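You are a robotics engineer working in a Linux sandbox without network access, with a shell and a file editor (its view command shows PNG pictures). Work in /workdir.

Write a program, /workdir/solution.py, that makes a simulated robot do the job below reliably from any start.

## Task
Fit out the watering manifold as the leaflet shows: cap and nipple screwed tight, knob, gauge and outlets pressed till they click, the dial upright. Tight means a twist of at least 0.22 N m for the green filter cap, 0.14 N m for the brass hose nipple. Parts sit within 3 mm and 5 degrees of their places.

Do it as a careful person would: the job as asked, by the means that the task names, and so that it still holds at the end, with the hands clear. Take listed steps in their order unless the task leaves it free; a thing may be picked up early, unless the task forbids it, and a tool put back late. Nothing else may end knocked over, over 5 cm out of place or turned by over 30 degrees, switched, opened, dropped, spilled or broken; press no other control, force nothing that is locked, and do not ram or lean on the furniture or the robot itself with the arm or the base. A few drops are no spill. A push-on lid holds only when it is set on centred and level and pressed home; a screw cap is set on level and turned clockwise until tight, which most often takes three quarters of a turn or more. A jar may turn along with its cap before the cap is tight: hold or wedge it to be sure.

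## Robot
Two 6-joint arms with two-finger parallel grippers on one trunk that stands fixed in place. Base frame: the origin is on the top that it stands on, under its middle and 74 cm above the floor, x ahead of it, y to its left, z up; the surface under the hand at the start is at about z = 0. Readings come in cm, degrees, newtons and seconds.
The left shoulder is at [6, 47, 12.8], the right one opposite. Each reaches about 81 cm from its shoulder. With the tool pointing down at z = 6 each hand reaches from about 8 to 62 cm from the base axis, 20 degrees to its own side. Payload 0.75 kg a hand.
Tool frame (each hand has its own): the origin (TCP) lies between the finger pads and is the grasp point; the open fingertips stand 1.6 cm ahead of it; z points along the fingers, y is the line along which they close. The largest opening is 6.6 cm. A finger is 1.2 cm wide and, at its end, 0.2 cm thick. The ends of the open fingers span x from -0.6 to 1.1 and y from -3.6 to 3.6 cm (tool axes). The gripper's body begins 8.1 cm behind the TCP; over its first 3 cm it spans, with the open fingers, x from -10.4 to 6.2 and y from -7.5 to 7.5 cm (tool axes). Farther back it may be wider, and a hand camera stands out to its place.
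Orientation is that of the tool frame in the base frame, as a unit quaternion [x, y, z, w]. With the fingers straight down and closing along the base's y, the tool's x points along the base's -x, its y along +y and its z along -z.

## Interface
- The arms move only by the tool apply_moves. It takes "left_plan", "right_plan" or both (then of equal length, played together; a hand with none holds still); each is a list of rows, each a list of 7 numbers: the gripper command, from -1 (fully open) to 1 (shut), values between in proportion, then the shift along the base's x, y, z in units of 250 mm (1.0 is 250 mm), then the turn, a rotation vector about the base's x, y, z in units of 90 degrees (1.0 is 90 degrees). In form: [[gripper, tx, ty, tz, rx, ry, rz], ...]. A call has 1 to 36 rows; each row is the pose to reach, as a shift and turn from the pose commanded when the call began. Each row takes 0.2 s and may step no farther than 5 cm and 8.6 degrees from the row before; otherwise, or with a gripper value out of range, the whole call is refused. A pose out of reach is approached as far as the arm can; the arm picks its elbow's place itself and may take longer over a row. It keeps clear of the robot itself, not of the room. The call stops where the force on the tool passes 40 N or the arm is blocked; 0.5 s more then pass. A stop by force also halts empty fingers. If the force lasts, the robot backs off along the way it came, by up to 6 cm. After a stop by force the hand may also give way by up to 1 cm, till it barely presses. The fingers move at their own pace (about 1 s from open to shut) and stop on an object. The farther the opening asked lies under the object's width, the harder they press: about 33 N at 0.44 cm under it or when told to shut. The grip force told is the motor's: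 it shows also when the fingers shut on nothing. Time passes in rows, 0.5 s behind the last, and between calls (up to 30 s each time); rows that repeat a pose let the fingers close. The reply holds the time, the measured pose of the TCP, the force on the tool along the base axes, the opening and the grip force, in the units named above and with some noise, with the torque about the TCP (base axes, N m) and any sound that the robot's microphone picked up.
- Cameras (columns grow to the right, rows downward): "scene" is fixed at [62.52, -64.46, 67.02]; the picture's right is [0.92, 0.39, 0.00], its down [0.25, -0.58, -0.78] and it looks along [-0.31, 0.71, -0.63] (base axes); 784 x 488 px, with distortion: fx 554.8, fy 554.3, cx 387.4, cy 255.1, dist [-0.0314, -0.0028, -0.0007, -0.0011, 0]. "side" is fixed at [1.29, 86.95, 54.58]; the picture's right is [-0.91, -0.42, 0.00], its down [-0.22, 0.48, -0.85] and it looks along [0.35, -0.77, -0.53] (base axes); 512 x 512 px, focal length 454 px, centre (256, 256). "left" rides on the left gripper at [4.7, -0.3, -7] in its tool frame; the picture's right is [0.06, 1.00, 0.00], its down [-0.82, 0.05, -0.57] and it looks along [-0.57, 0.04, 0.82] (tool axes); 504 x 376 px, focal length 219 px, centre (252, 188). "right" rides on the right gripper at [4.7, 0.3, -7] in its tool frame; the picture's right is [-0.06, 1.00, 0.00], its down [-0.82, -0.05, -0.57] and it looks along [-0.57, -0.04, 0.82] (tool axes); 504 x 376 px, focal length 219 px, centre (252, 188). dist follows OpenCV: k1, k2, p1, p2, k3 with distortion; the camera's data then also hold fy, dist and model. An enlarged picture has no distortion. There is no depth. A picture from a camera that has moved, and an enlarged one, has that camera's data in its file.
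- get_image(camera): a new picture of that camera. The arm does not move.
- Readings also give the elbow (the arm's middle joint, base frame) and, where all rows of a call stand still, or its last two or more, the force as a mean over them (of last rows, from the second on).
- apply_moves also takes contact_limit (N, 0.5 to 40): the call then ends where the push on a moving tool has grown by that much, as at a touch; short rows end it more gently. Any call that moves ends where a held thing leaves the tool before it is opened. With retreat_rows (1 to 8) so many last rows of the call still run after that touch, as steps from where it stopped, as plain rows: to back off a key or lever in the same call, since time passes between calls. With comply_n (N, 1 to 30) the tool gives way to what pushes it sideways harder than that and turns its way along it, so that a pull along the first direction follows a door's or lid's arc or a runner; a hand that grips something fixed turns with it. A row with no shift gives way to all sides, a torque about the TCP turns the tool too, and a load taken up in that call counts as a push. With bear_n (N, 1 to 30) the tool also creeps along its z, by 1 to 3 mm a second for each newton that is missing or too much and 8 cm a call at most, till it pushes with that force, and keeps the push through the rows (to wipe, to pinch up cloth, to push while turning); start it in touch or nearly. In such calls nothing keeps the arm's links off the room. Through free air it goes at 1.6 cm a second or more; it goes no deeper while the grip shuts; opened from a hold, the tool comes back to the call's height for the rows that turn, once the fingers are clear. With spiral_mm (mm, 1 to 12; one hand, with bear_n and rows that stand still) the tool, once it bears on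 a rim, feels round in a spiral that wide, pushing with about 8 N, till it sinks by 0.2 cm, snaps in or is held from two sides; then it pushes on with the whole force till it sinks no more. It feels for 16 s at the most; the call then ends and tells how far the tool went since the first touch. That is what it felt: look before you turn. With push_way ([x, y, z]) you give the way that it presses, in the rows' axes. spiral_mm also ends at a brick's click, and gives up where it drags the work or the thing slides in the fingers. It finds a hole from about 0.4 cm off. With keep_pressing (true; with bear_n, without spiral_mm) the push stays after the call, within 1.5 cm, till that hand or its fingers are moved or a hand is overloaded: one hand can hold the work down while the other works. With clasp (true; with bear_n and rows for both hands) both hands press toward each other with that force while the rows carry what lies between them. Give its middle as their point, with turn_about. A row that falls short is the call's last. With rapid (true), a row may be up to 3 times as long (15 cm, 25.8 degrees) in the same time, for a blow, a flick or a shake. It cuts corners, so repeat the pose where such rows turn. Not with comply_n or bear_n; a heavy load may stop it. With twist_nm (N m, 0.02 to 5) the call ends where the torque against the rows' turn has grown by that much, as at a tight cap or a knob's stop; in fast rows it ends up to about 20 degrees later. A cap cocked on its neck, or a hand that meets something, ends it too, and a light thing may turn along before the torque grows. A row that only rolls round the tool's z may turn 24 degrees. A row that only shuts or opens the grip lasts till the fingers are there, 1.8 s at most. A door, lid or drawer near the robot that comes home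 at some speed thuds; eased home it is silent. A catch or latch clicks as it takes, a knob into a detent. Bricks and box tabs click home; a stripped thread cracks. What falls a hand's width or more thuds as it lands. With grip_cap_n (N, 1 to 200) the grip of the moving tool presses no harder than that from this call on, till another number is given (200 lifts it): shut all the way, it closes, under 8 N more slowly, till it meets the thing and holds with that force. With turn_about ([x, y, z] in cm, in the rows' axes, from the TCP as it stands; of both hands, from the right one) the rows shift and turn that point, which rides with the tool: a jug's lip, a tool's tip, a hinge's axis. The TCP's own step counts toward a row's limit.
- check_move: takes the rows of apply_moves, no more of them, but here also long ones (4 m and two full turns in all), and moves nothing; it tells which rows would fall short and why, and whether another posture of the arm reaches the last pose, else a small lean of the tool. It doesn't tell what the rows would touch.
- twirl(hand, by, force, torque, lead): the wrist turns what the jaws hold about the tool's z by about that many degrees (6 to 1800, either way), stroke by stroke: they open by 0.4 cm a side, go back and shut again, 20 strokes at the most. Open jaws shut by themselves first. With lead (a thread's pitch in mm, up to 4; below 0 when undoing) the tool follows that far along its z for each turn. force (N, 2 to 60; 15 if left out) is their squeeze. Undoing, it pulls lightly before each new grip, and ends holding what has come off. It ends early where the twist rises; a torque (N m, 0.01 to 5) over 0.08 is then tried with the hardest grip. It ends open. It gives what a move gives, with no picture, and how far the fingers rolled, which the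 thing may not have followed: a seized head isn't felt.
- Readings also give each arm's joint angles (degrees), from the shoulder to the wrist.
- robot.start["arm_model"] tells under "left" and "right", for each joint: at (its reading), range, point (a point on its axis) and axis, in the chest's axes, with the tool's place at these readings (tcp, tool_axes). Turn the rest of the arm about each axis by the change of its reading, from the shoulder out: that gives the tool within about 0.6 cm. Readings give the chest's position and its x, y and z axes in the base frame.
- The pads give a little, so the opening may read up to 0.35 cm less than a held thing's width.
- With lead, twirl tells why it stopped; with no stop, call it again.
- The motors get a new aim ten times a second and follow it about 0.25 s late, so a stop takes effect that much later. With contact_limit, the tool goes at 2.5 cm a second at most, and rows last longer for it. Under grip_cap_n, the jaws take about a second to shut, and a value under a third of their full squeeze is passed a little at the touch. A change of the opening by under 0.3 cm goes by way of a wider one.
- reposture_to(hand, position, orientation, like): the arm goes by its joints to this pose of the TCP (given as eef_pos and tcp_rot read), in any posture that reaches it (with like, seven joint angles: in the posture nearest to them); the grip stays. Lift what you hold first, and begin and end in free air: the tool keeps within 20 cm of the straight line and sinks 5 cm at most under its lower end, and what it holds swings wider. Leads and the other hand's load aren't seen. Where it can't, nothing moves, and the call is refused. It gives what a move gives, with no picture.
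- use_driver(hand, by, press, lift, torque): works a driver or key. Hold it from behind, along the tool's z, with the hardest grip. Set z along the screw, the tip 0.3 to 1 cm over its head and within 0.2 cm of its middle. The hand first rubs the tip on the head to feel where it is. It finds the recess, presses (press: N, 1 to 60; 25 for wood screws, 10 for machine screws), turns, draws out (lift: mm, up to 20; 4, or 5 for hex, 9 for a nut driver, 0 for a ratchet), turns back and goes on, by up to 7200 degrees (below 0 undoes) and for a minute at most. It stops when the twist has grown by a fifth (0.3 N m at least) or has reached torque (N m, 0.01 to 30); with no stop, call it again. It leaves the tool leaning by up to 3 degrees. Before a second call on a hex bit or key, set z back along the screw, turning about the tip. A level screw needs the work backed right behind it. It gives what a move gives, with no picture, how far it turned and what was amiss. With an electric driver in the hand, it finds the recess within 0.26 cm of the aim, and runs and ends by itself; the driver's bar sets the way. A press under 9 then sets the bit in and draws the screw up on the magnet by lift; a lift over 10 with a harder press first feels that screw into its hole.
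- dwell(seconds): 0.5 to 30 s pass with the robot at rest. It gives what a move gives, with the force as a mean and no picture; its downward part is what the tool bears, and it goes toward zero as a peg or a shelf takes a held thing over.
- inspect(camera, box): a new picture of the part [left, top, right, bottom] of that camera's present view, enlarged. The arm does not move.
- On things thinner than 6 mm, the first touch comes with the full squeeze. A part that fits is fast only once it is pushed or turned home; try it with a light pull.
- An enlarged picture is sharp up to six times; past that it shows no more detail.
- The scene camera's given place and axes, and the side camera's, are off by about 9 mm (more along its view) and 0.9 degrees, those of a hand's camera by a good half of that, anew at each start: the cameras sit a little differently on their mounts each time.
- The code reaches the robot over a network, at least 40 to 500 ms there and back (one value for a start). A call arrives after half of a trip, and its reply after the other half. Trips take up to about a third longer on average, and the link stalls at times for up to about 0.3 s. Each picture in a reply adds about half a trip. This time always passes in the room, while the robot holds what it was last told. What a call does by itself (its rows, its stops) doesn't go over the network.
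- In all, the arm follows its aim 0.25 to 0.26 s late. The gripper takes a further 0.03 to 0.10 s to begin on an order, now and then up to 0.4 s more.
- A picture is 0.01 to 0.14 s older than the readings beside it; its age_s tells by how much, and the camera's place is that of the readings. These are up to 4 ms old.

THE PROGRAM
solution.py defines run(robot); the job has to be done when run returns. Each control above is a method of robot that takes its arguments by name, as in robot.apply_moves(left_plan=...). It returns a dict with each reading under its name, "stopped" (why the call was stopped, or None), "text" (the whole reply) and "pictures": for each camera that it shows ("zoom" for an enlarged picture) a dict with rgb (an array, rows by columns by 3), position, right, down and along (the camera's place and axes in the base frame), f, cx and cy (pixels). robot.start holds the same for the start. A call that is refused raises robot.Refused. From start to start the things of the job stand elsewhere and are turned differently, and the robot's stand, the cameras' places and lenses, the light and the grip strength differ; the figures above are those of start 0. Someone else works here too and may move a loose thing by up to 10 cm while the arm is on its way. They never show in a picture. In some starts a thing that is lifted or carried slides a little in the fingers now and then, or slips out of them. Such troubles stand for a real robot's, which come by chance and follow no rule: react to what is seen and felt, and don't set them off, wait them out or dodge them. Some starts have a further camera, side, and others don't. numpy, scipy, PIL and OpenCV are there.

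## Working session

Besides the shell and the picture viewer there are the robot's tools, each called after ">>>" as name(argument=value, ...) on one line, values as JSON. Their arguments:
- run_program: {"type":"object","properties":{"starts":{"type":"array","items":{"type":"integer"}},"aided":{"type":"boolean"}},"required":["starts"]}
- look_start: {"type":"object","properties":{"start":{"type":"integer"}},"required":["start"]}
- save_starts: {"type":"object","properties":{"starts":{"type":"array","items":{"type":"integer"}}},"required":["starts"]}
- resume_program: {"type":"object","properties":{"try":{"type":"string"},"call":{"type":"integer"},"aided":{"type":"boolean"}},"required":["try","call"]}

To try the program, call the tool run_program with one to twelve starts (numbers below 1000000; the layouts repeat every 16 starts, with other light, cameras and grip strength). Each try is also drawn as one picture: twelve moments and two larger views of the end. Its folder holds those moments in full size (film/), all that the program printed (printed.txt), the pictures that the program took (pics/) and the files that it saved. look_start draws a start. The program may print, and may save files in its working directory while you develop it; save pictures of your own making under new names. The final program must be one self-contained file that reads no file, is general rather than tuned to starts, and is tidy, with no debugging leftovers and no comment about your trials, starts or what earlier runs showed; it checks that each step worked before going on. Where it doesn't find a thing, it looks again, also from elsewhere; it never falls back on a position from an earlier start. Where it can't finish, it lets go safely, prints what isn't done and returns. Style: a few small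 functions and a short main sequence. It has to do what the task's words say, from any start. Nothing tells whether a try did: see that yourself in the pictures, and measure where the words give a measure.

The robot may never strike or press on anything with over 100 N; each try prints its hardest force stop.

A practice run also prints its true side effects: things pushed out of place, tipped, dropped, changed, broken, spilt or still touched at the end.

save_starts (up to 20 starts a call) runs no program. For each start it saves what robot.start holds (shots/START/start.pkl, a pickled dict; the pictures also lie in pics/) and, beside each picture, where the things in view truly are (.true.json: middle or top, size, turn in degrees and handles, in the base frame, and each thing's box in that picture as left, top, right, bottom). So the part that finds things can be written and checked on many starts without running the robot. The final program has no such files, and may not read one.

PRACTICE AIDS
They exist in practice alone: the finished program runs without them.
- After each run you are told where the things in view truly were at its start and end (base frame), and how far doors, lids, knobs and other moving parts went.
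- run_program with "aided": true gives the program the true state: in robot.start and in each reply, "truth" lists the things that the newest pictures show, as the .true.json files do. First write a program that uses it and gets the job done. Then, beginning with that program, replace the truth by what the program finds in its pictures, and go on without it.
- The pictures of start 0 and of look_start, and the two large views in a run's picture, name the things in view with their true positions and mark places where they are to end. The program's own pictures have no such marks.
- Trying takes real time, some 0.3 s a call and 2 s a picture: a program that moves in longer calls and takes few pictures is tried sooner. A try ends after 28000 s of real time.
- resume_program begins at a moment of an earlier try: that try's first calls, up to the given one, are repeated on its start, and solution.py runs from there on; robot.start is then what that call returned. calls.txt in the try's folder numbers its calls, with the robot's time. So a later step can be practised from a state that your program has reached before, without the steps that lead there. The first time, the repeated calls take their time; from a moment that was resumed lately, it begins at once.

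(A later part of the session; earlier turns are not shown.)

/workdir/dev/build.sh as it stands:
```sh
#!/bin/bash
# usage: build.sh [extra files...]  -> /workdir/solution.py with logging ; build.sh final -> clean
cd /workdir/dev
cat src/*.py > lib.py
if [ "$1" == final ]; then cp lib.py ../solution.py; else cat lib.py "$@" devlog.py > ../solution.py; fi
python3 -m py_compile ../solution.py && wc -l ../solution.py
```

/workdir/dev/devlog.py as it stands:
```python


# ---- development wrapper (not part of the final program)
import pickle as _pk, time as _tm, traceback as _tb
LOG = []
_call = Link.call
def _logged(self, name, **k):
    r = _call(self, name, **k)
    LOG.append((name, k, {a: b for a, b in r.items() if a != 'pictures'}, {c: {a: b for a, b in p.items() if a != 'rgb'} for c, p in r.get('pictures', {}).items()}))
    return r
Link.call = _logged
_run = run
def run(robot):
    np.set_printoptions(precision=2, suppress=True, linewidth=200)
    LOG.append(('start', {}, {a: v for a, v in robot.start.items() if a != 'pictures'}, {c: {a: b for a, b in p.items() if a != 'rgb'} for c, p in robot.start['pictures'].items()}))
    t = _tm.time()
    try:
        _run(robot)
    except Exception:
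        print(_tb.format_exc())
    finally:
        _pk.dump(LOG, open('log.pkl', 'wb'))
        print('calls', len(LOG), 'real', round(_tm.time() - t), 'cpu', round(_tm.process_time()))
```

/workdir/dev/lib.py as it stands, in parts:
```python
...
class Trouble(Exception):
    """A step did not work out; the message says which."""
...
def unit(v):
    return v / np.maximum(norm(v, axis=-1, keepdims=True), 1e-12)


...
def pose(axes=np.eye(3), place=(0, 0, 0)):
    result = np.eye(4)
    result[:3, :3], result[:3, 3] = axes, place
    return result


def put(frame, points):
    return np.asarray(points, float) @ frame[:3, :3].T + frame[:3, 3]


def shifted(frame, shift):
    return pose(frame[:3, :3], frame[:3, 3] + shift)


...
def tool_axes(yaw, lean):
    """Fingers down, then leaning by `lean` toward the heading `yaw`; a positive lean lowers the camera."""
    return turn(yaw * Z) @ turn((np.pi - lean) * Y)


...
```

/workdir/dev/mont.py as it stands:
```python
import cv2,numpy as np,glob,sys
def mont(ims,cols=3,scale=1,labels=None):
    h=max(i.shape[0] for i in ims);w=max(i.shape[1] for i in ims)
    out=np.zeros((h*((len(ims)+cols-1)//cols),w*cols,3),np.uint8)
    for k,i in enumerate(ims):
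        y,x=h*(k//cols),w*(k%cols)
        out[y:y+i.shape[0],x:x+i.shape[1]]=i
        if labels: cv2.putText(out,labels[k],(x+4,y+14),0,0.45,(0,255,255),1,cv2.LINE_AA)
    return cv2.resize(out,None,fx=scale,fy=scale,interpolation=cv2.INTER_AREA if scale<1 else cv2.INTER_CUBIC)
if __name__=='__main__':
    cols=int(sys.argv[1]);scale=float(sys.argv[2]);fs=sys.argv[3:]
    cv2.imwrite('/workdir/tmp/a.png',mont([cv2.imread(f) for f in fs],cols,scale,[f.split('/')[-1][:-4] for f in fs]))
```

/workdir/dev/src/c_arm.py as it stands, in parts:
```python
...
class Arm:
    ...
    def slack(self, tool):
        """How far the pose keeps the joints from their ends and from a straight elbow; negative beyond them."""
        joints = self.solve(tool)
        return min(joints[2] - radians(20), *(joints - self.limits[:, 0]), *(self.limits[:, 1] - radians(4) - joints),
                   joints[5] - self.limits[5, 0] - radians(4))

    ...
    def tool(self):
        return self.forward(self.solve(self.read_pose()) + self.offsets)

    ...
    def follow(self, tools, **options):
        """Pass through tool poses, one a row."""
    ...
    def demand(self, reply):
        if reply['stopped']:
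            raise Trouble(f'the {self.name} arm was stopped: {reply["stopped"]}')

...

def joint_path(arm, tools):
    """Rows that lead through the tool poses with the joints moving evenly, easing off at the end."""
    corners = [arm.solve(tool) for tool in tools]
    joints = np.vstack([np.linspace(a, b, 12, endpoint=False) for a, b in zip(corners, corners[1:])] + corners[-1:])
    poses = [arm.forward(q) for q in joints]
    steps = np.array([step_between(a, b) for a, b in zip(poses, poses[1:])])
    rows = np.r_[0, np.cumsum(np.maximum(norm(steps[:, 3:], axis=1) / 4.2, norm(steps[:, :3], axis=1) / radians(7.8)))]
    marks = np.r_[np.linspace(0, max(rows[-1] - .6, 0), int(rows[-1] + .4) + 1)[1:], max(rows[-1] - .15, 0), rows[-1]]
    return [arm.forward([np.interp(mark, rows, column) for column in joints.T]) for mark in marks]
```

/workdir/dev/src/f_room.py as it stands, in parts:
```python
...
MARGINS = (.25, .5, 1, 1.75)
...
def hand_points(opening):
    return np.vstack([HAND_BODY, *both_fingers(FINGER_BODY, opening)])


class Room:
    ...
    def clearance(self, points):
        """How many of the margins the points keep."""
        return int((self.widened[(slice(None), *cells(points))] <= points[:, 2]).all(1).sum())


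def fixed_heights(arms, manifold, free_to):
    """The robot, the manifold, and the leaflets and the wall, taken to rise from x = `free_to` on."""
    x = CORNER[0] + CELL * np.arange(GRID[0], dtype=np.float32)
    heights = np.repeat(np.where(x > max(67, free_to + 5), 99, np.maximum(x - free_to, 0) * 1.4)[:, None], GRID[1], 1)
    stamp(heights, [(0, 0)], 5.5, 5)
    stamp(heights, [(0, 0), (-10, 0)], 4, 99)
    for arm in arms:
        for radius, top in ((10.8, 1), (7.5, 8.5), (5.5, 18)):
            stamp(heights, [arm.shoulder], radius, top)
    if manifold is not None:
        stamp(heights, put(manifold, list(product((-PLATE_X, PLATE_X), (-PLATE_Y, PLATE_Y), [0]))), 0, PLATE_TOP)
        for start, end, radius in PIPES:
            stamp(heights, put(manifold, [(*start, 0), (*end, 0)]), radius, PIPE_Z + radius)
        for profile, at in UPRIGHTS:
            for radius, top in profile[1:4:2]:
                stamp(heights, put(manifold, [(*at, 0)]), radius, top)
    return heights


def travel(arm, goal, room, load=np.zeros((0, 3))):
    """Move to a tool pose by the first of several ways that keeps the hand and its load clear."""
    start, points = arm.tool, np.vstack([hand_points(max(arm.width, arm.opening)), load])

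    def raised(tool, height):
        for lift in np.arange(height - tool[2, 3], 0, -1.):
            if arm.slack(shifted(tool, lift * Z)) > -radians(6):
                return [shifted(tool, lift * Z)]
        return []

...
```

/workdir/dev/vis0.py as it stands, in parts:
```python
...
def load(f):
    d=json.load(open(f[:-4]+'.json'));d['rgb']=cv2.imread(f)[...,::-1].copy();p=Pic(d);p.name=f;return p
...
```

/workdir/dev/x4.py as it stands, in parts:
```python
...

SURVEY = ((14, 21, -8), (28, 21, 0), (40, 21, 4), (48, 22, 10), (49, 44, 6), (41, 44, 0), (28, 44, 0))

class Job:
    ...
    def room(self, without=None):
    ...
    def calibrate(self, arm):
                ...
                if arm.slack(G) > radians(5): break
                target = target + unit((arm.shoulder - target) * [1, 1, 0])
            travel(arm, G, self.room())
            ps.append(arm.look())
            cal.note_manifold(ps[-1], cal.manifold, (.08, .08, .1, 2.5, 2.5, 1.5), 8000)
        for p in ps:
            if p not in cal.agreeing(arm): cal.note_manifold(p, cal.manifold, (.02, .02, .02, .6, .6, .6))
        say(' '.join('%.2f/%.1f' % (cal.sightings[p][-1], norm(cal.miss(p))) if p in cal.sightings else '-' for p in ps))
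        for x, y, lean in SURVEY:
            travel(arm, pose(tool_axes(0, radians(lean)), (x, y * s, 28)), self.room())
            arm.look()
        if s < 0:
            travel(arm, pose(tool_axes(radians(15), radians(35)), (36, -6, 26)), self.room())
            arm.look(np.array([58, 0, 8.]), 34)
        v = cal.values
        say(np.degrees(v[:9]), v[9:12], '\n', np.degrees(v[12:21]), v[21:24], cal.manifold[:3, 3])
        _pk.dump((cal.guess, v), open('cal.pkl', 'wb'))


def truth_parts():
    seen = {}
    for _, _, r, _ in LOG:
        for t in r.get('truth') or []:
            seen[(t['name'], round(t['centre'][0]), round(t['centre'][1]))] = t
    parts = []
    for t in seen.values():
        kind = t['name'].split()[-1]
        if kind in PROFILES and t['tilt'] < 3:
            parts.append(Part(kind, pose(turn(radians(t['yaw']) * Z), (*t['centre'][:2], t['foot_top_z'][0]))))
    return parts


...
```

```bash
cd /workdir; python3 - <<'E'
import json,glob,numpy as np
def T(s):
    d={}
    for f in glob.glob(f'shots/{s}/pics/*.true.json'):
        j=json.load(open(f))
        for t in (j if isinstance(j,list) else j.get('things',j)):
            d[(t['name'],tuple(t.get('centre',t.get('top',[0,0,0]))))]=t
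    return d
j=json.load(open(glob.glob('shots/2/pics/*scene*.true.json')[0])); print(type(j), (j if isinstance(j,list) else list(j.items()))[0])
for s in (2,18,34,50):
    print(s,[(k[0].split()[-1],k[1],t.get('tilt')) for k,t in sorted(T(s).items())])
E
```

```text
<class 'dict'> ('time_s', 0.0)
2 [('knob', (58.8, 43.9, 1.7), 0), ('mister', (41.0, -25.8, 4.2), 0), ('mister', (46.0, -20.1, 4.2), 0), ('mister', (46.2, -25.7, 4.2), 0), ('nipple', (40.8, 30.4, 2.3), 61), ('block', (39.2, 38.0, 0.9), 0), ('cap', (21.2, 18.5, 2.0), 0), ('ring', (31.3, 54.3, 0.3), 0), ('block', (38.3, -23.1, 0.9), 0), ('gauge', (44.9, 13.7, 2.0), 0), ('dripper', (14.2, -5.2, 2.1), 0), ('dripper', (24.0, -13.0, 2.1), 0), ('dripper', (47.5, -1.2, 2.1), 0), ('plug', (22.4, -1.2, 1.5), 0), ('plug', (24.6, -7.2, 1.5), 0), ('screen', (46.7, 23.5, 2.9), 0)]
18 [('knob', (58.8, 43.9, 1.7), 0), ('mister', (40.9, -25.8, 4.2), 0), ('mister', (46.0, -20.1, 4.2), 0), ('mister', (46.1, -25.7, 4.2), 0), ('nipple', (40.9, 30.4, 2.3), 61), ('block', (39.2, 38.0, 0.9), 0), ('cap', (21.2, 18.5, 2.0), 0), ('ring', (31.3, 54.2, 0.3), 0), ('block', (38.3, -23.1, 0.9), 0), ('gauge', (45.0, 13.7, 2.0), 0), ('dripper', (14.2, -5.2, 2.1), 0), ('dripper', (24.0, -13.0, 2.1), 0), ('dripper', (47.5, -1.3, 2.1), 0), ('plug', (22.4, -1.3, 1.5), 0), ('plug', (24.6, -7.3, 1.5), 0), ('screen', (46.7, 23.5, 2.9), 0)]
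34 [('knob', (58.8, 43.9, 1.7), 0), ('mister', (40.9, -25.8, 4.2), 0), ('mister', (46.0, -20.1, 4.2), 0), ('mister', (46.1, -25.7, 4.2), 0), ('nipple', (40.9, 30.4, 2.3), 61), ('block', (39.2, 38.0, 0.9), 0), ('cap', (21.2, 18.5, 2.0), 0), ('ring', (31.3, 54.2, 0.3), 0), ('block', (38.3, -23.1, 0.9), 0), ('gauge', (45.0, 13.7, 2.0), 0), ('dripper', (14.2, -5.2, 2.1), 0), ('dripper', (24.0, -13.0, 2.1), 0), ('dripper', (47.5, -1.3, 2.1), 0), ('plug', (22.4, -1.3, 1.5), 0), ('plug', (24.6, -7.3, 1.5), 0), ('screen', (46.7, 23.5, 2.9), 0)]
50 [('knob', (58.8, 43.9, 1.7), 0), ('mister', (40.9, -25.8, 4.2), 0), ('mister', (46.0, -20.1, 4.2), 0), ('mister', (46.1, -25.7, 4.2), 0), ('nipple', (40.9, 30.4, 2.3), 61), ('block', (39.2, 38.0, 0.9), 0), ('cap', (21.2, 18.5, 2.0), 0), ('ring', (31.3, 54.2, 0.3), 0), ('block', (38.3, -23.1, 0.9), 0), ('gauge', (45.0, 13.7, 2.0), 0), ('dripper', (14.2, -5.2, 2.1), 0), ('dripper', (24.0, -13.0, 2.1), 0), ('dripper', (47.5, -1.3, 2.1), 0), ('plug', (22.4, -1.3, 1.5), 0), ('plug', (24.6, -7.3, 1.5), 0), ('screen', (46.7, 23.5, 2.9), 0)]
```

```bash
cd /workdir; cat > solution.py <<'E'
import time
def show(tag, r):
    T=[t for t in r.get('truth') or [] if t['name'].endswith('cap')]
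    rest=[l for l in r['text'].split('\n') if not any(k in l for k in ('left_','right_','chest','allow','truth','time_s')) and l.strip()]
    print(tag, r.get('time_s'), r.get('left_eef_pos'), r.get('left_force'), r.get('left_moment'), r.get('left_width'), r.get('left_joint angles'), rest, [k for k in r if not k.startswith(('left','right','chest'))], [(t['yaw'],t['tilt'],t['foot_top_z']) for t in T], flush=True)
def run(robot):
    print(list(robot.start))
    show('start', robot.start)
    for k,(by,tq) in enumerate([(360,.3),(360,.3),(360,.3),(360,.3),(180,.45),(180,.7),(180,1.2)]):
        r=robot.twirl(hand='left', by=by, force=15, torque=tq, lead=2)
        show(f'twirl {by} {tq}', r)
        p=robot.get_image(camera='left')
        print([(t['yaw'],t['tilt'],t['foot_top_z']) for t in p['truth'] if t['name'].endswith('cap')])
E
```

```text
(no output)
```

>>> resume_program(try="011_start12", call=119, aided=true)

```text
start 12: the program ran to its end; ended at 443 s after 14 calls; force stops 0; side effects: filter seal is still touched; filter cap is still touched; picture: runs/014_start12/film.png
truly, at the start (base frame, cm): yellow filter screen middle [19.6, 26.1, 2.9], turned 42.0 degrees; orange seal ring middle [32.3, 49.9, 0.3], turned 10.0 degrees; green filter cap middle [16.3, 19.6, 2.0], turned -96.0 degrees; brass hose nipple middle [49.1, 34.4, 2.1], turned 136.0 degrees; black tap knob middle [23.1, 33.5, 1.7], turned 58.0 degrees; pressure gauge middle [43.1, 2.9, 2.0], turned 106.0 degrees; white blanking plug middle [44.6, -11.6, 1.5], turned -160.0 degrees; white blanking plug middle [10.4, -31.6, 1.5], turned -6.0 degrees; red dripper middle [25.3, -6.9, 2.1], turned 146.0 degrees; red dripper middle [40.6, -15.0, 2.1], turned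 -161.0 degrees; red dripper middle [41.6, -7.7, 2.1], turned -155.0 degrees; blue mister middle [35.3, -32.1, 4.2], turned -102.0 degrees; blue mister middle [41.6, -27.7, 4.2], turned -102.0 degrees; blue mister middle [40.4, -33.2, 4.2], turned -102.0 degrees; outlet block middle [33.4, -28.8, 0.9], turned -102.0 degrees; fitting block middle [36.5, 34.5, 0.9], turned -90.0 degrees
truly, at the end (base frame, cm): yellow filter screen middle [31.5, 10.4, 5.9], turned 45.0 degrees; orange seal ring middle [31.4, 10.5, 5.5], turned 5.0 degrees; green filter cap middle [31.5, 10.4, 7.7], turned -100.0 degrees; brass hose nipple middle [49.1, 34.4, 2.1], turned 136.0 degrees; black tap knob middle [23.1, 33.5, 1.7], turned 58.0 degrees; pressure gauge middle [43.1, 2.9, 2.0], turned 106.0 degrees; white blanking plug middle [44.6, -11.6, 1.5], turned -160.0 degrees; red dripper middle [25.3, -6.9, 2.1], turned 146.0 degrees; red dripper middle [40.6, -15.0, 2.1], turned -161.0 degrees; red dripper middle [41.6, -7.7, 2.1], turned -155.0 degrees; blue mister middle [35.3, -32.1, 4.2], turned -102.0 degrees; blue mister middle [41.6, -27.7, 4.2], turned -102.0 degrees; blue mister middle [40.4, -33.2, 4.2], turned -102.0 degrees; fitting block middle [36.5, 34.5, 0.9], turned -90.0 degrees; dark slat middle [28.0, -50.5, 0.8], turned -92.0 degrees; dark slat middle [33.2, -50.1, 0.8], turned -89.0 degrees
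on', 'chest axes', 'truth', 'pictures', 'arm_model']
start 204.4 [31.57, 10.14, 9.17] [1.1, -2.1, 14.0] [0.38, 0.27, -0.01] 4.54 [55.7, 20.6, 0.0, 88.1, -0.9, 70.3, 63.5] [] ['stopped', 'text', 'time_s', 'truth', 'pictures', 'arm_model'] [(-90.0, 0, [6.3, 10.3])]
twirl 360 0.3 232.6 [31.24, 10.06, 9.38] [2.9, -3.2, 2.5] [0.2, 0.06, -0.04] 6.61 [56.1, 20.6, 0.0, 87.7, -1.0, 71.3, -115.1] ['fingers rolled: 360.0', 'strokes: 3'] ['stopped', 'text', 'time_s', 'fingers rolled', 'strokes', 'truth', 'pictures'] [(-86.0, 0, [6.1, 10.1])]
[(-86.0, 0, [6.1, 10.1])]
twirl 360 0.3 271.1 [31.45, 10.05, 9.66] [1.9, -2.5, 2.2] [0.19, 0.06, 0.04] 6.6 [55.9, 20.6, 0.0, 87.3, -1.0, 71.6, -114.1] ['fingers rolled: 360.0', 'strokes: 3'] ['stopped', 'text', 'time_s', 'fingers rolled', 'strokes', 'truth', 'pictures'] [(-84.0, 0, [5.9, 9.9])]
[(-84.0, 0, [5.9, 9.9])]
twirl 360 0.3 301.5 [31.4, 10.22, 9.48] [-2.8, 4.4, -1.2] [-0.19, -0.09, 0.01] 6.6 [55.7, 21.1, 0.0, 86.8, -0.8, 72.8, -113.1] ['fingers rolled: 360.0', 'strokes: 3'] ['stopped', 'text', 'time_s', 'fingers rolled', 'strokes', 'truth', 'pictures'] [(-82.0, 0, [5.7, 9.7])]
[(-82.0, 0, [5.7, 9.7])]
twirl 360 0.3 315.8 [31.59, 10.12, 9.48] [4.0, -3.9, 1.5] [0.12, 0.17, 0.03] 6.6 [55.6, 21.1, 0.0, 86.8, -0.8, 72.1, -129.4] ['fingers rolled: 8.0', 'strokes: 2', 'stopped: the twist at the wrist rose to the torque asked for'] ['stopped', 'text', 'time_s', 'fingers rolled', 'strokes', 'truth', 'pictures'] [(-98.0, 0, [5.7, 9.7])]
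[(-98.0, 0, [5.7, 9.7])]
twirl 180 0.45 337.7 [31.45, 10.3, 9.44] [0.1, -0.2, 0.5] [0.07, 0.11, -0.01] 6.58 [55.4, 21.1, 0.0, 86.8, -0.3, 72.8, -19.2] ['fingers rolled: 8.0', 'strokes: 2', 'stopped: the twist at the wrist rose to the torque asked for'] ['stopped', 'text', 'time_s', 'fingers rolled', 'strokes', 'truth', 'pictures'] [(-99.0, 0, [5.7, 9.7])]
[(-99.0, 0, [5.7, 9.7])]
twirl 180 0.7 403.6 [32.02, 9.65, 7.69] [-2.7, 2.6, 0.5] [-0.2, -0.01, 0.06] 6.61 [55.7, 24.3, 0.0, 85.3, -1.4, 71.9, -174.8] ['fingers rolled: 133.0', 'strokes: 5'] ['stopped', 'text', 'time_s', 'fingers rolled', 'strokes', 'truth', 'pictures'] [(-100.0, 0, [5.7, 9.7])]
[(-100.0, 0, [5.7, 9.7])]
twirl 180 1.2 442.6 [31.29, 9.49, 6.76] [-2.0, 0.6, -0.7] [0.01, -0.02, -0.03] 4.8 [56.7, 25.6, 0.0, 85.1, -1.5, 72.7, -54.3] ['fingers rolled: 0.0', 'strokes: 0', 'stopped: the grip shut on nothing'] ['stopped', 'text', 'time_s', 'fingers rolled', 'strokes', 'truth', 'pictures'] [(-100.0, 0, [5.7, 9.7])]
[(-100.0, 0, [5.7, 9.7])]
```

```bash
cd /workdir; grep -n "" runs/011_start12/calls.txt | sed -n '155,166p' | cut -c1-200;  sed -i "s/endswith('cap')/endswith('nipple')/g; s/\[(360,.3),(360,.3),(360,.3),(360,.3),(180,.45),(180,.7),(180,1.2)\]/[(1440,.16),(180,.22),(180,.3),(90,.4),(90,.6)]/" solution.py; python3 - <<'E'
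import pickle
L=pickle.load(open('/workdir/runs/011_start12/log.pkl','rb'))
for i in range(155,166): print(i,L[i][0],{k:v for k,v in L[i][1].items() if 'plan' not in k},L[i][2].get('time_s'))
E
```

```text
155:155 284.6 s inspect
156:156 286.9 s apply_moves
157:157 287.2 s inspect
158:158 289.4 s apply_moves
159:159 291.4 s apply_moves
160:160 293.8 s apply_moves
161:161 298.0 s apply_moves
162:162 300.0 s apply_moves
163:163 303.2 s apply_moves
164:164 304.6 s apply_moves
165:165 311.2 s apply_moves
166:166 312.9 s apply_moves
155 inspect {'camera': 'left', 'box': [80, 43, 415, 292]} None
156 apply_moves {} 286.9
157 inspect {'camera': 'left', 'box': [79, 39, 417, 291]} None
158 apply_moves {} 289.4
159 apply_moves {} 291.4
160 apply_moves {'bear_n': 4, 'push_way': [0, 0, -1]} 293.8
161 apply_moves {'bear_n': 3, 'twist_nm': 0.084} 298.0
162 apply_moves {} 300.0
163 apply_moves {} 303.2
164 apply_moves {} 304.6
165 apply_moves {'bear_n': 3, 'twist_nm': 0.084} 311.2
```

>>> resume_program(try="011_start12", call=160, aided=true)

```text
start 12: the program ran to its end; ended at 430 s after 10 calls; force stops 0; side effects: none; picture: runs/015_start12/film.png
truly, at the start (base frame, cm): yellow filter screen middle [19.6, 26.1, 2.9], turned 42.0 degrees; orange seal ring middle [32.3, 49.9, 0.3], turned 10.0 degrees; green filter cap middle [16.3, 19.6, 2.0], turned -96.0 degrees; brass hose nipple middle [49.1, 34.4, 2.1], turned 136.0 degrees; black tap knob middle [23.1, 33.5, 1.7], turned 58.0 degrees; pressure gauge middle [43.1, 2.9, 2.0], turned 106.0 degrees; white blanking plug middle [44.6, -11.6, 1.5], turned -160.0 degrees; white blanking plug middle [10.4, -31.6, 1.5], turned -6.0 degrees; red dripper middle [25.3, -6.9, 2.1], turned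 146.0 degrees; red dripper middle [40.6, -15.0, 2.1], turned -161.0 degrees; red dripper middle [41.6, -7.7, 2.1], turned -155.0 degrees; blue mister middle [35.3, -32.1, 4.2], turned -102.0 degrees; blue mister middle [41.6, -27.7, 4.2], turned -102.0 degrees; blue mister middle [40.4, -33.2, 4.2], turned -102.0 degrees; outlet block middle [33.4, -28.8, 0.9], turned -102.0 degrees; fitting block middle [36.5, 34.5, 0.9], turned -90.0 degrees
truly, at the end (base frame, cm): orange seal ring middle [31.4, 10.4, 5.5], turned -19.0 degrees; green filter cap middle [31.5, 10.4, 7.8], turned 134.0 degrees; brass hose nipple middle [31.5, 21.2, 6.7], turned 73.0 degrees; black tap knob middle [23.1, 33.5, 1.7], turned 58.0 degrees; pressure gauge middle [43.1, 2.9, 2.0], turned 106.0 degrees; white blanking plug middle [44.6, -11.6, 1.5], turned -160.0 degrees; white blanking plug middle [10.4, -31.6, 1.5], turned -6.0 degrees; red dripper middle [25.3, -6.9, 2.1], turned 146.0 degrees; red dripper middle [40.6, -15.0, 2.1], turned -161.0 degrees; red dripper middle [41.6, -7.7, 2.1], turned -155.0 degrees; blue mister middle [35.3, -32.1, 4.2], turned -102.0 degrees; blue mister middle [41.6, -27.7, 4.2], turned -102.0 degrees; blue mister middle [40.4, -33.2, 4.2], turned -102.0 degrees; fitting block middle [36.5, 34.5, 0.9], turned -90.0 degrees; dark slat middle [28.0, -50.5, 0.8], turned -92.0 degrees; dark slat middle [33.2, -50.1, 0.8], turned -89.0 degrees
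['stopped', 'text', 'time_s', 'left_eef_pos', 'left_tcp_rot', 'left_force', 'left_mean force', 'left_moment', 'left_width', 'left_finger_force', 'left_joint angles', 'left_elbow', 'right_eef_pos', 'right_tcp_rot', 'right_force', 'right_mean force', 'right_moment', 'right_width', 'right_finger_force', 'right_joint angles', 'right_elbow', "left joints allow a turn about the tool's z of", 'chest position', 'chest axes', 'truth', 'pictures', 'arm_model']
start 292.7 [31.86, 21.04, 7.55] [0.6, -2.0, 2.6] [0.11, 0.16, 0.02] 2.8 [45.5, 6.9, 0.0, 111.7, -0.7, 59.2, 46.0] [] ['stopped', 'text', 'time_s', 'truth', 'pictures', 'arm_model'] [(61.0, 1, [5.3, 9.5])]
twirl 1440 0.16 357.6 [31.53, 20.92, 7.21] [2.6, -2.1, 1.4] [0.18, 0.09, -0.05] 4.34 [46.2, 7.4, 0.0, 111.7, -1.2, 59.3, -150.5] ['fingers rolled: 537.0', 'strokes: 9'] ['stopped', 'text', 'time_s', 'fingers rolled', 'strokes', 'truth', 'pictures'] [(-116.0, 0, [4.9, 9.1])]
[(-116.0, 0, [4.9, 9.1])]
twirl 180 0.22 375.5 [31.52, 21.0, 7.13] [2.8, -3.3, 1.7] [0.09, 0.17, 0.1] 4.42 [46.2, 7.3, 0.0, 112.1, -1.4, 59.0, -150.1] ['fingers rolled: 180.0', 'strokes: 2'] ['stopped', 'text', 'time_s', 'fingers rolled', 'strokes', 'truth', 'pictures'] [(64.0, 0, [4.8, 9.0])]
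[(64.0, 0, [4.8, 9.0])]
twirl 180 0.3 393.0 [31.49, 20.98, 7.04] [-2.1, 1.2, -0.2] [-0.1, -0.15, -0.02] 4.42 [46.3, 7.4, 0.0, 112.1, -1.4, 58.9, -150.0] ['fingers rolled: 180.0', 'strokes: 2'] ['stopped', 'text', 'time_s', 'fingers rolled', 'strokes', 'truth', 'pictures'] [(-116.0, 0, [4.7, 8.9])]
[(-116.0, 0, [4.7, 8.9])]
twirl 90 0.4 414.8 [31.49, 21.02, 7.01] [-0.9, 2.1, -2.4] [-0.1, -0.16, 0.0] 4.41 [46.2, 7.5, 0.0, 112.1, -1.5, 59.0, -119.4] ['fingers rolled: 90.0', 'strokes: 2'] ['stopped', 'text', 'time_s', 'fingers rolled', 'strokes', 'truth', 'pictures'] [(156.0, 0, [4.7, 8.9])]
[(156.0, 0, [4.7, 8.9])]
twirl 90 0.6 429.0 [31.63, 20.96, 6.97] [3.7, -2.5, 1.0] [0.12, 0.19, 0.04] 4.41 [46.0, 7.5, 0.0, 112.2, -1.3, 58.5, -149.2] ['fingers rolled: 90.0', 'strokes: 2'] ['stopped', 'text', 'time_s', 'fingers rolled', 'strokes', 'truth', 'pictures'] [(73.0, 0, [4.6, 8.8])]
[(73.0, 0, [4.6, 8.8])]
```

```bash
cd /workdir; sed -i "s/\[(1440,.16),(180,.22),(180,.3),(90,.4),(90,.6)\]/[(1440,.25),(720,.25),(180,.25),(90,.35),(90,.6)]/" solution.py
```

```text
(no output)
```

>>> resume_program(try="011_start12", call=160, aided=true)

```text
start 12: the program ran to its end; ended at 490 s after 10 calls; force stops 0; side effects: none; picture: runs/016_start12/film.png
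truly, at the start (base frame, cm): yellow filter screen middle [19.6, 26.1, 2.9], turned 42.0 degrees; orange seal ring middle [32.3, 49.9, 0.3], turned 10.0 degrees; green filter cap middle [16.3, 19.6, 2.0], turned -96.0 degrees; brass hose nipple middle [49.1, 34.4, 2.1], turned 136.0 degrees; black tap knob middle [23.1, 33.5, 1.7], turned 58.0 degrees; pressure gauge middle [43.1, 2.9, 2.0], turned 106.0 degrees; white blanking plug middle [44.6, -11.6, 1.5], turned -160.0 degrees; white blanking plug middle [10.4, -31.6, 1.5], turned -6.0 degrees; red dripper middle [25.3, -6.9, 2.1], turned 146.0 degrees; red dripper middle [40.6, -15.0, 2.1], turned -161.0 degrees; red dripper middle [41.6, -7.7, 2.1], turned -155.0 degrees; blue mister middle [35.3, -32.1, 4.2], turned -102.0 degrees; blue mister middle [41.6, -27.7, 4.2], turned -102.0 degrees; blue mister middle [40.4, -33.2, 4.2], turned -102.0 degrees; outlet block middle [33.4, -28.8, 0.9], turned -102.0 degrees; fitting block middle [36.5, 34.5, 0.9], turned -90.0 degrees
truly, at the end (base frame, cm): orange seal ring middle [31.4, 10.4, 5.5], turned -19.0 degrees; green filter cap middle [31.5, 10.4, 7.8], turned 134.0 degrees; brass hose nipple middle [31.5, 21.2, 6.7], turned 60.0 degrees; black tap knob middle [23.1, 33.5, 1.7], turned 58.0 degrees; pressure gauge middle [43.1, 2.9, 2.0], turned 106.0 degrees; white blanking plug middle [44.6, -11.6, 1.5], turned -160.0 degrees; white blanking plug middle [10.4, -31.6, 1.5], turned -6.0 degrees; red dripper middle [25.3, -6.9, 2.1], turned 146.0 degrees; red dripper middle [40.6, -15.0, 2.1], turned -161.0 degrees; red dripper middle [41.6, -7.7, 2.1], turned -155.0 degrees; blue mister middle [35.3, -32.1, 4.2], turned -102.0 degrees; blue mister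 middle [41.6, -27.7, 4.2], turned -102.0 degrees; blue mister middle [40.4, -33.2, 4.2], turned -102.0 degrees; fitting block middle [36.5, 34.5, 0.9], turned -90.0 degrees; dark slat middle [28.0, -50.5, 0.8], turned -92.0 degrees; dark slat middle [33.2, -50.1, 0.8], turned -89.0 degrees
['stopped', 'text', 'time_s', 'left_eef_pos', 'left_tcp_rot', 'left_force', 'left_mean force', 'left_moment', 'left_width', 'left_finger_force', 'left_joint angles', 'left_elbow', 'right_eef_pos', 'right_tcp_rot', 'right_force', 'right_mean force', 'right_moment', 'right_width', 'right_finger_force', 'right_joint angles', 'right_elbow', "left joints allow a turn about the tool's z of", 'chest position', 'chest axes', 'truth', 'pictures', 'arm_model']
start 292.7 [31.86, 21.04, 7.55] [0.6, -2.0, 2.6] [0.11, 0.16, 0.02] 2.8 [45.5, 6.9, 0.0, 111.7, -0.7, 59.2, 46.0] [] ['stopped', 'text', 'time_s', 'truth', 'pictures', 'arm_model'] [(61.0, 1, [5.3, 9.5])]
twirl 1440 0.25 357.6 [31.53, 20.92, 7.21] [2.6, -2.1, 1.4] [0.18, 0.09, -0.05] 4.34 [46.2, 7.4, 0.0, 111.7, -1.2, 59.3, -150.5] ['fingers rolled: 537.0', 'strokes: 9'] ['stopped', 'text', 'time_s', 'fingers rolled', 'strokes', 'truth', 'pictures'] [(-116.0, 0, [4.9, 9.1])]
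[(-116.0, 0, [4.9, 9.1])]
twirl 720 0.25 420.9 [31.5, 21.02, 7.06] [1.9, -1.6, 0.6] [-0.01, 0.08, 0.07] 6.59 [46.3, 7.5, 0.0, 111.9, -1.6, 59.3, -12.5] ['fingers rolled: 584.0', 'strokes: 6', 'stopped: the twist at the wrist rose to the torque asked for'] ['stopped', 'text', 'time_s', 'fingers rolled', 'strokes', 'truth', 'pictures'] [(62.0, 0, [4.6, 8.8])]
[(62.0, 0, [4.6, 8.8])]
twirl 180 0.25 435.1 [31.45, 21.26, 7.05] [-0.3, 1.4, 0.1] [0.15, 0.08, -0.05] 4.41 [46.1, 7.6, 0.0, 111.9, -1.7, 60.0, -23.5] ['fingers rolled: 11.0', 'strokes: 2', 'stopped: the twist at the wrist rose to the torque asked for'] ['stopped', 'text', 'time_s', 'fingers rolled', 'strokes', 'truth', 'pictures'] [(60.0, 0, [4.6, 8.8])]
[(60.0, 0, [4.6, 8.8])]
twirl 90 0.35 444.8 [32.4, 21.04, 7.2] [-0.3, 1.6, 0.5] [-0.08, -0.19, -0.01] 4.41 [45.2, 8.4, 0.0, 110.4, -1.3, 59.8, -114.4] ['fingers rolled: 90.0', 'strokes: 2'] ['stopped', 'text', 'time_s', 'fingers rolled', 'strokes', 'truth', 'pictures'] [(60.0, 0, [4.6, 8.8])]
[(60.0, 0, [4.6, 8.8])]
twirl 90 0.6 489.9 [32.13, 20.76, 6.21] [3.5, -6.9, -2.3] [-0.05, -0.12, 0.04] 2.86 [45.4, 9.0, 0.0, 111.7, -0.6, 57.4, -150.8] ['fingers rolled: 44.0', 'strokes: 4', 'stopped: the arm has no room for the strokes'] ['stopped', 'text', 'time_s', 'fingers rolled', 'strokes', 'truth', 'pictures'] [(60.0, 0, [4.6, 8.8])]
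[(60.0, 0, [4.6, 8.8])]
```

```bash
cd /workdir
python3 dev/mont.py 8 0.5 $(for s in $(seq 16 55); do ls shots/$s/pics/*left.png; done)
```

```text
(no output)
```

View /workdir/tmp/a.png

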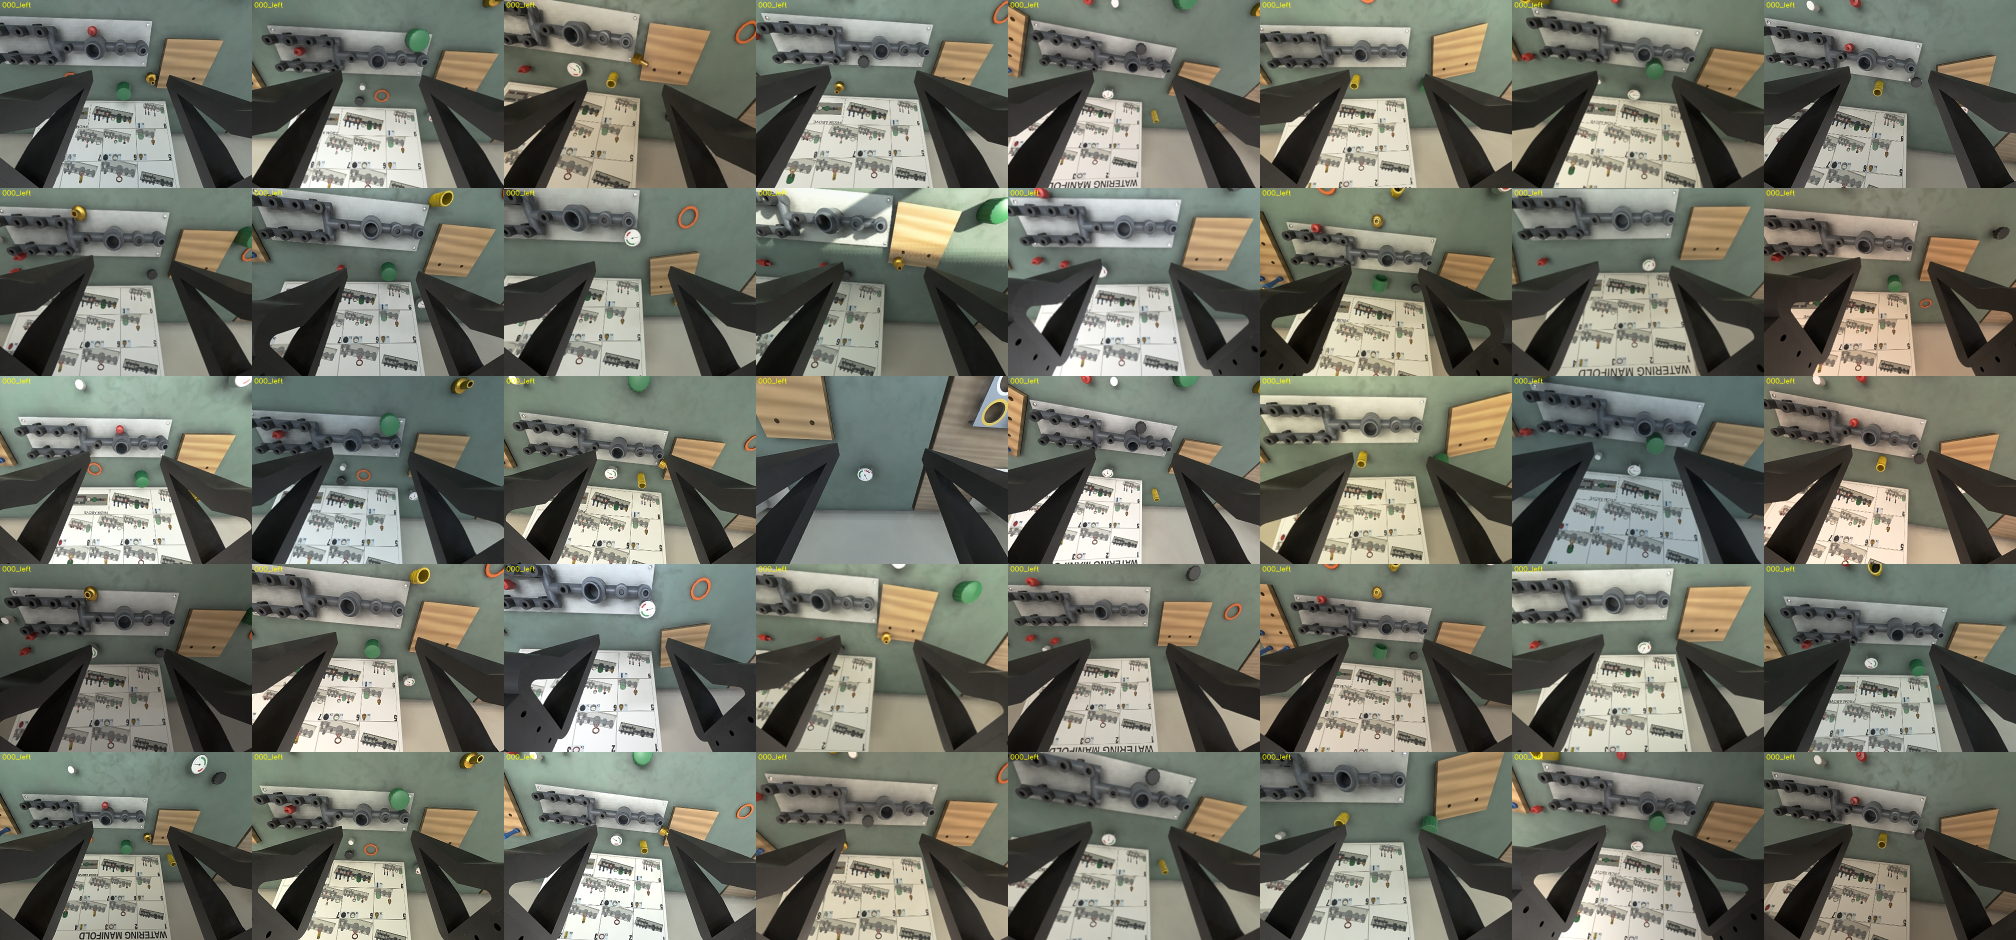

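```bash
cd /workdir/dev; python3 - <<'E'
import re
s=open('src/f_room.py').read()
a=s.index('def travel(')
s=s[:a]+'''def raised(arm, tool, height):
    """A reachable pose at `height`, as nearly over the given one as can be."""
    outward = unit((tool[:3, 3] - arm.shoulder) * [1, 1, 0])
    poses = [shifted(tool, max(height - tool[2, 3], 0) * Z + k * outward) for k in sorted(range(-20, 11), key=abs)]
    return next((each for each in poses if arm.slack(each) > -radians(3)), tool)


def travel(arm, goal, room, load=np.zeros((0, 3))):
    """Move to a tool pose by whichever of several ways keeps the hand and its load clearest."""
    start, points = arm.tool, np.vstack([hand_points(max(arm.width, arm.opening)), load])

    def cost(way):
        tools = joint_path(arm, way, .4)
        crowding = np.array([len(MARGINS) - room.clearance(put(tool, points) - 1.5 * Z) for tool in tools])
        return (crowding ** 2).sum() + .05 * len(tools)

    middle = pose(tool_axes(0, 0), (30, 25 * arm.side, 24))
    ways = [[start, raised(arm, start, height), *via, raised(arm, goal, height), goal]
            for via in ([], [middle]) for height in (0, 15, 20, 26)]
    arm.demand(arm.follow(joint_path(arm, min(ways, key=cost))))
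    if norm(arm.tool[:3, 3] - goal[:3, 3]) > 3:
        raise Trouble(f'the {arm.name} arm did not arrive')


'''
s=s.replace("((10.8, 1), (7.5, 8.5), (5.5, 18))","((10.8, 1), (7.5, 18))")
open('src/f_room.py','w').write(s)
s=open('src/c_arm.py').read()
s=s.replace("def joint_path(arm, tools):","def joint_path(arm, tools, pace=1.):")
s=s.replace("""    rows = np.r_[0, np.cumsum(np.maximum(norm(steps[:, 3:], axis=1) / 4.2, norm(steps[:, :3], axis=1) / radians(7.8)))]
""","""    rows = np.maximum(norm(steps[:, 3:], axis=1) / 4.2, norm(steps[:, :3], axis=1) / radians(7.8))
    rows = np.r_[0, np.cumsum(rows)] / pace
""")
open('src/c_arm.py','w').write(s)
x=open('x4.py').read()
x=x[:x.index('def truth_parts')]
x=x.replace("SURVEY = ((14, 21, -8), (28, 21, 0), (40, 21, 4), (48, 22, 10), (49, 44, 6), (41, 44, 0), (28, 44, 0))",
"SURVEY = ((16, 12, 0, -8), (20, 32, -40, -15), (31, 10, -90, 5), (34, 21, -90, 0), (34, 33, -90, 0), (34, 45, -90, 0), (32, 57, -90, 0), (45, 48, -20, 0), (47, 30, 0, 0))")
x=x.replace("""        for x, y, lean in SURVEY:
            travel(arm, pose(tool_axes(0, radians(lean)), (x, y * s, 28)), self.room())""","""        for x, y, yaw, lean in SURVEY:
            travel(arm, pose(tool_axes(radians(yaw * s), radians(lean)), (x, y * s, 28)), self.room())""")
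a=x.index("        if s < 0:"); b=x.index("        v = cal.values")
x=x[:a]+x[b:]
x+='''
def run(robot):
    job = Job(robot)
    for arm in job.arms:
        job.calibrate(arm)
'''
open('x5.py','w').write(x)
E
./build.sh x5.py
```

```text
847 ../solution.py
```

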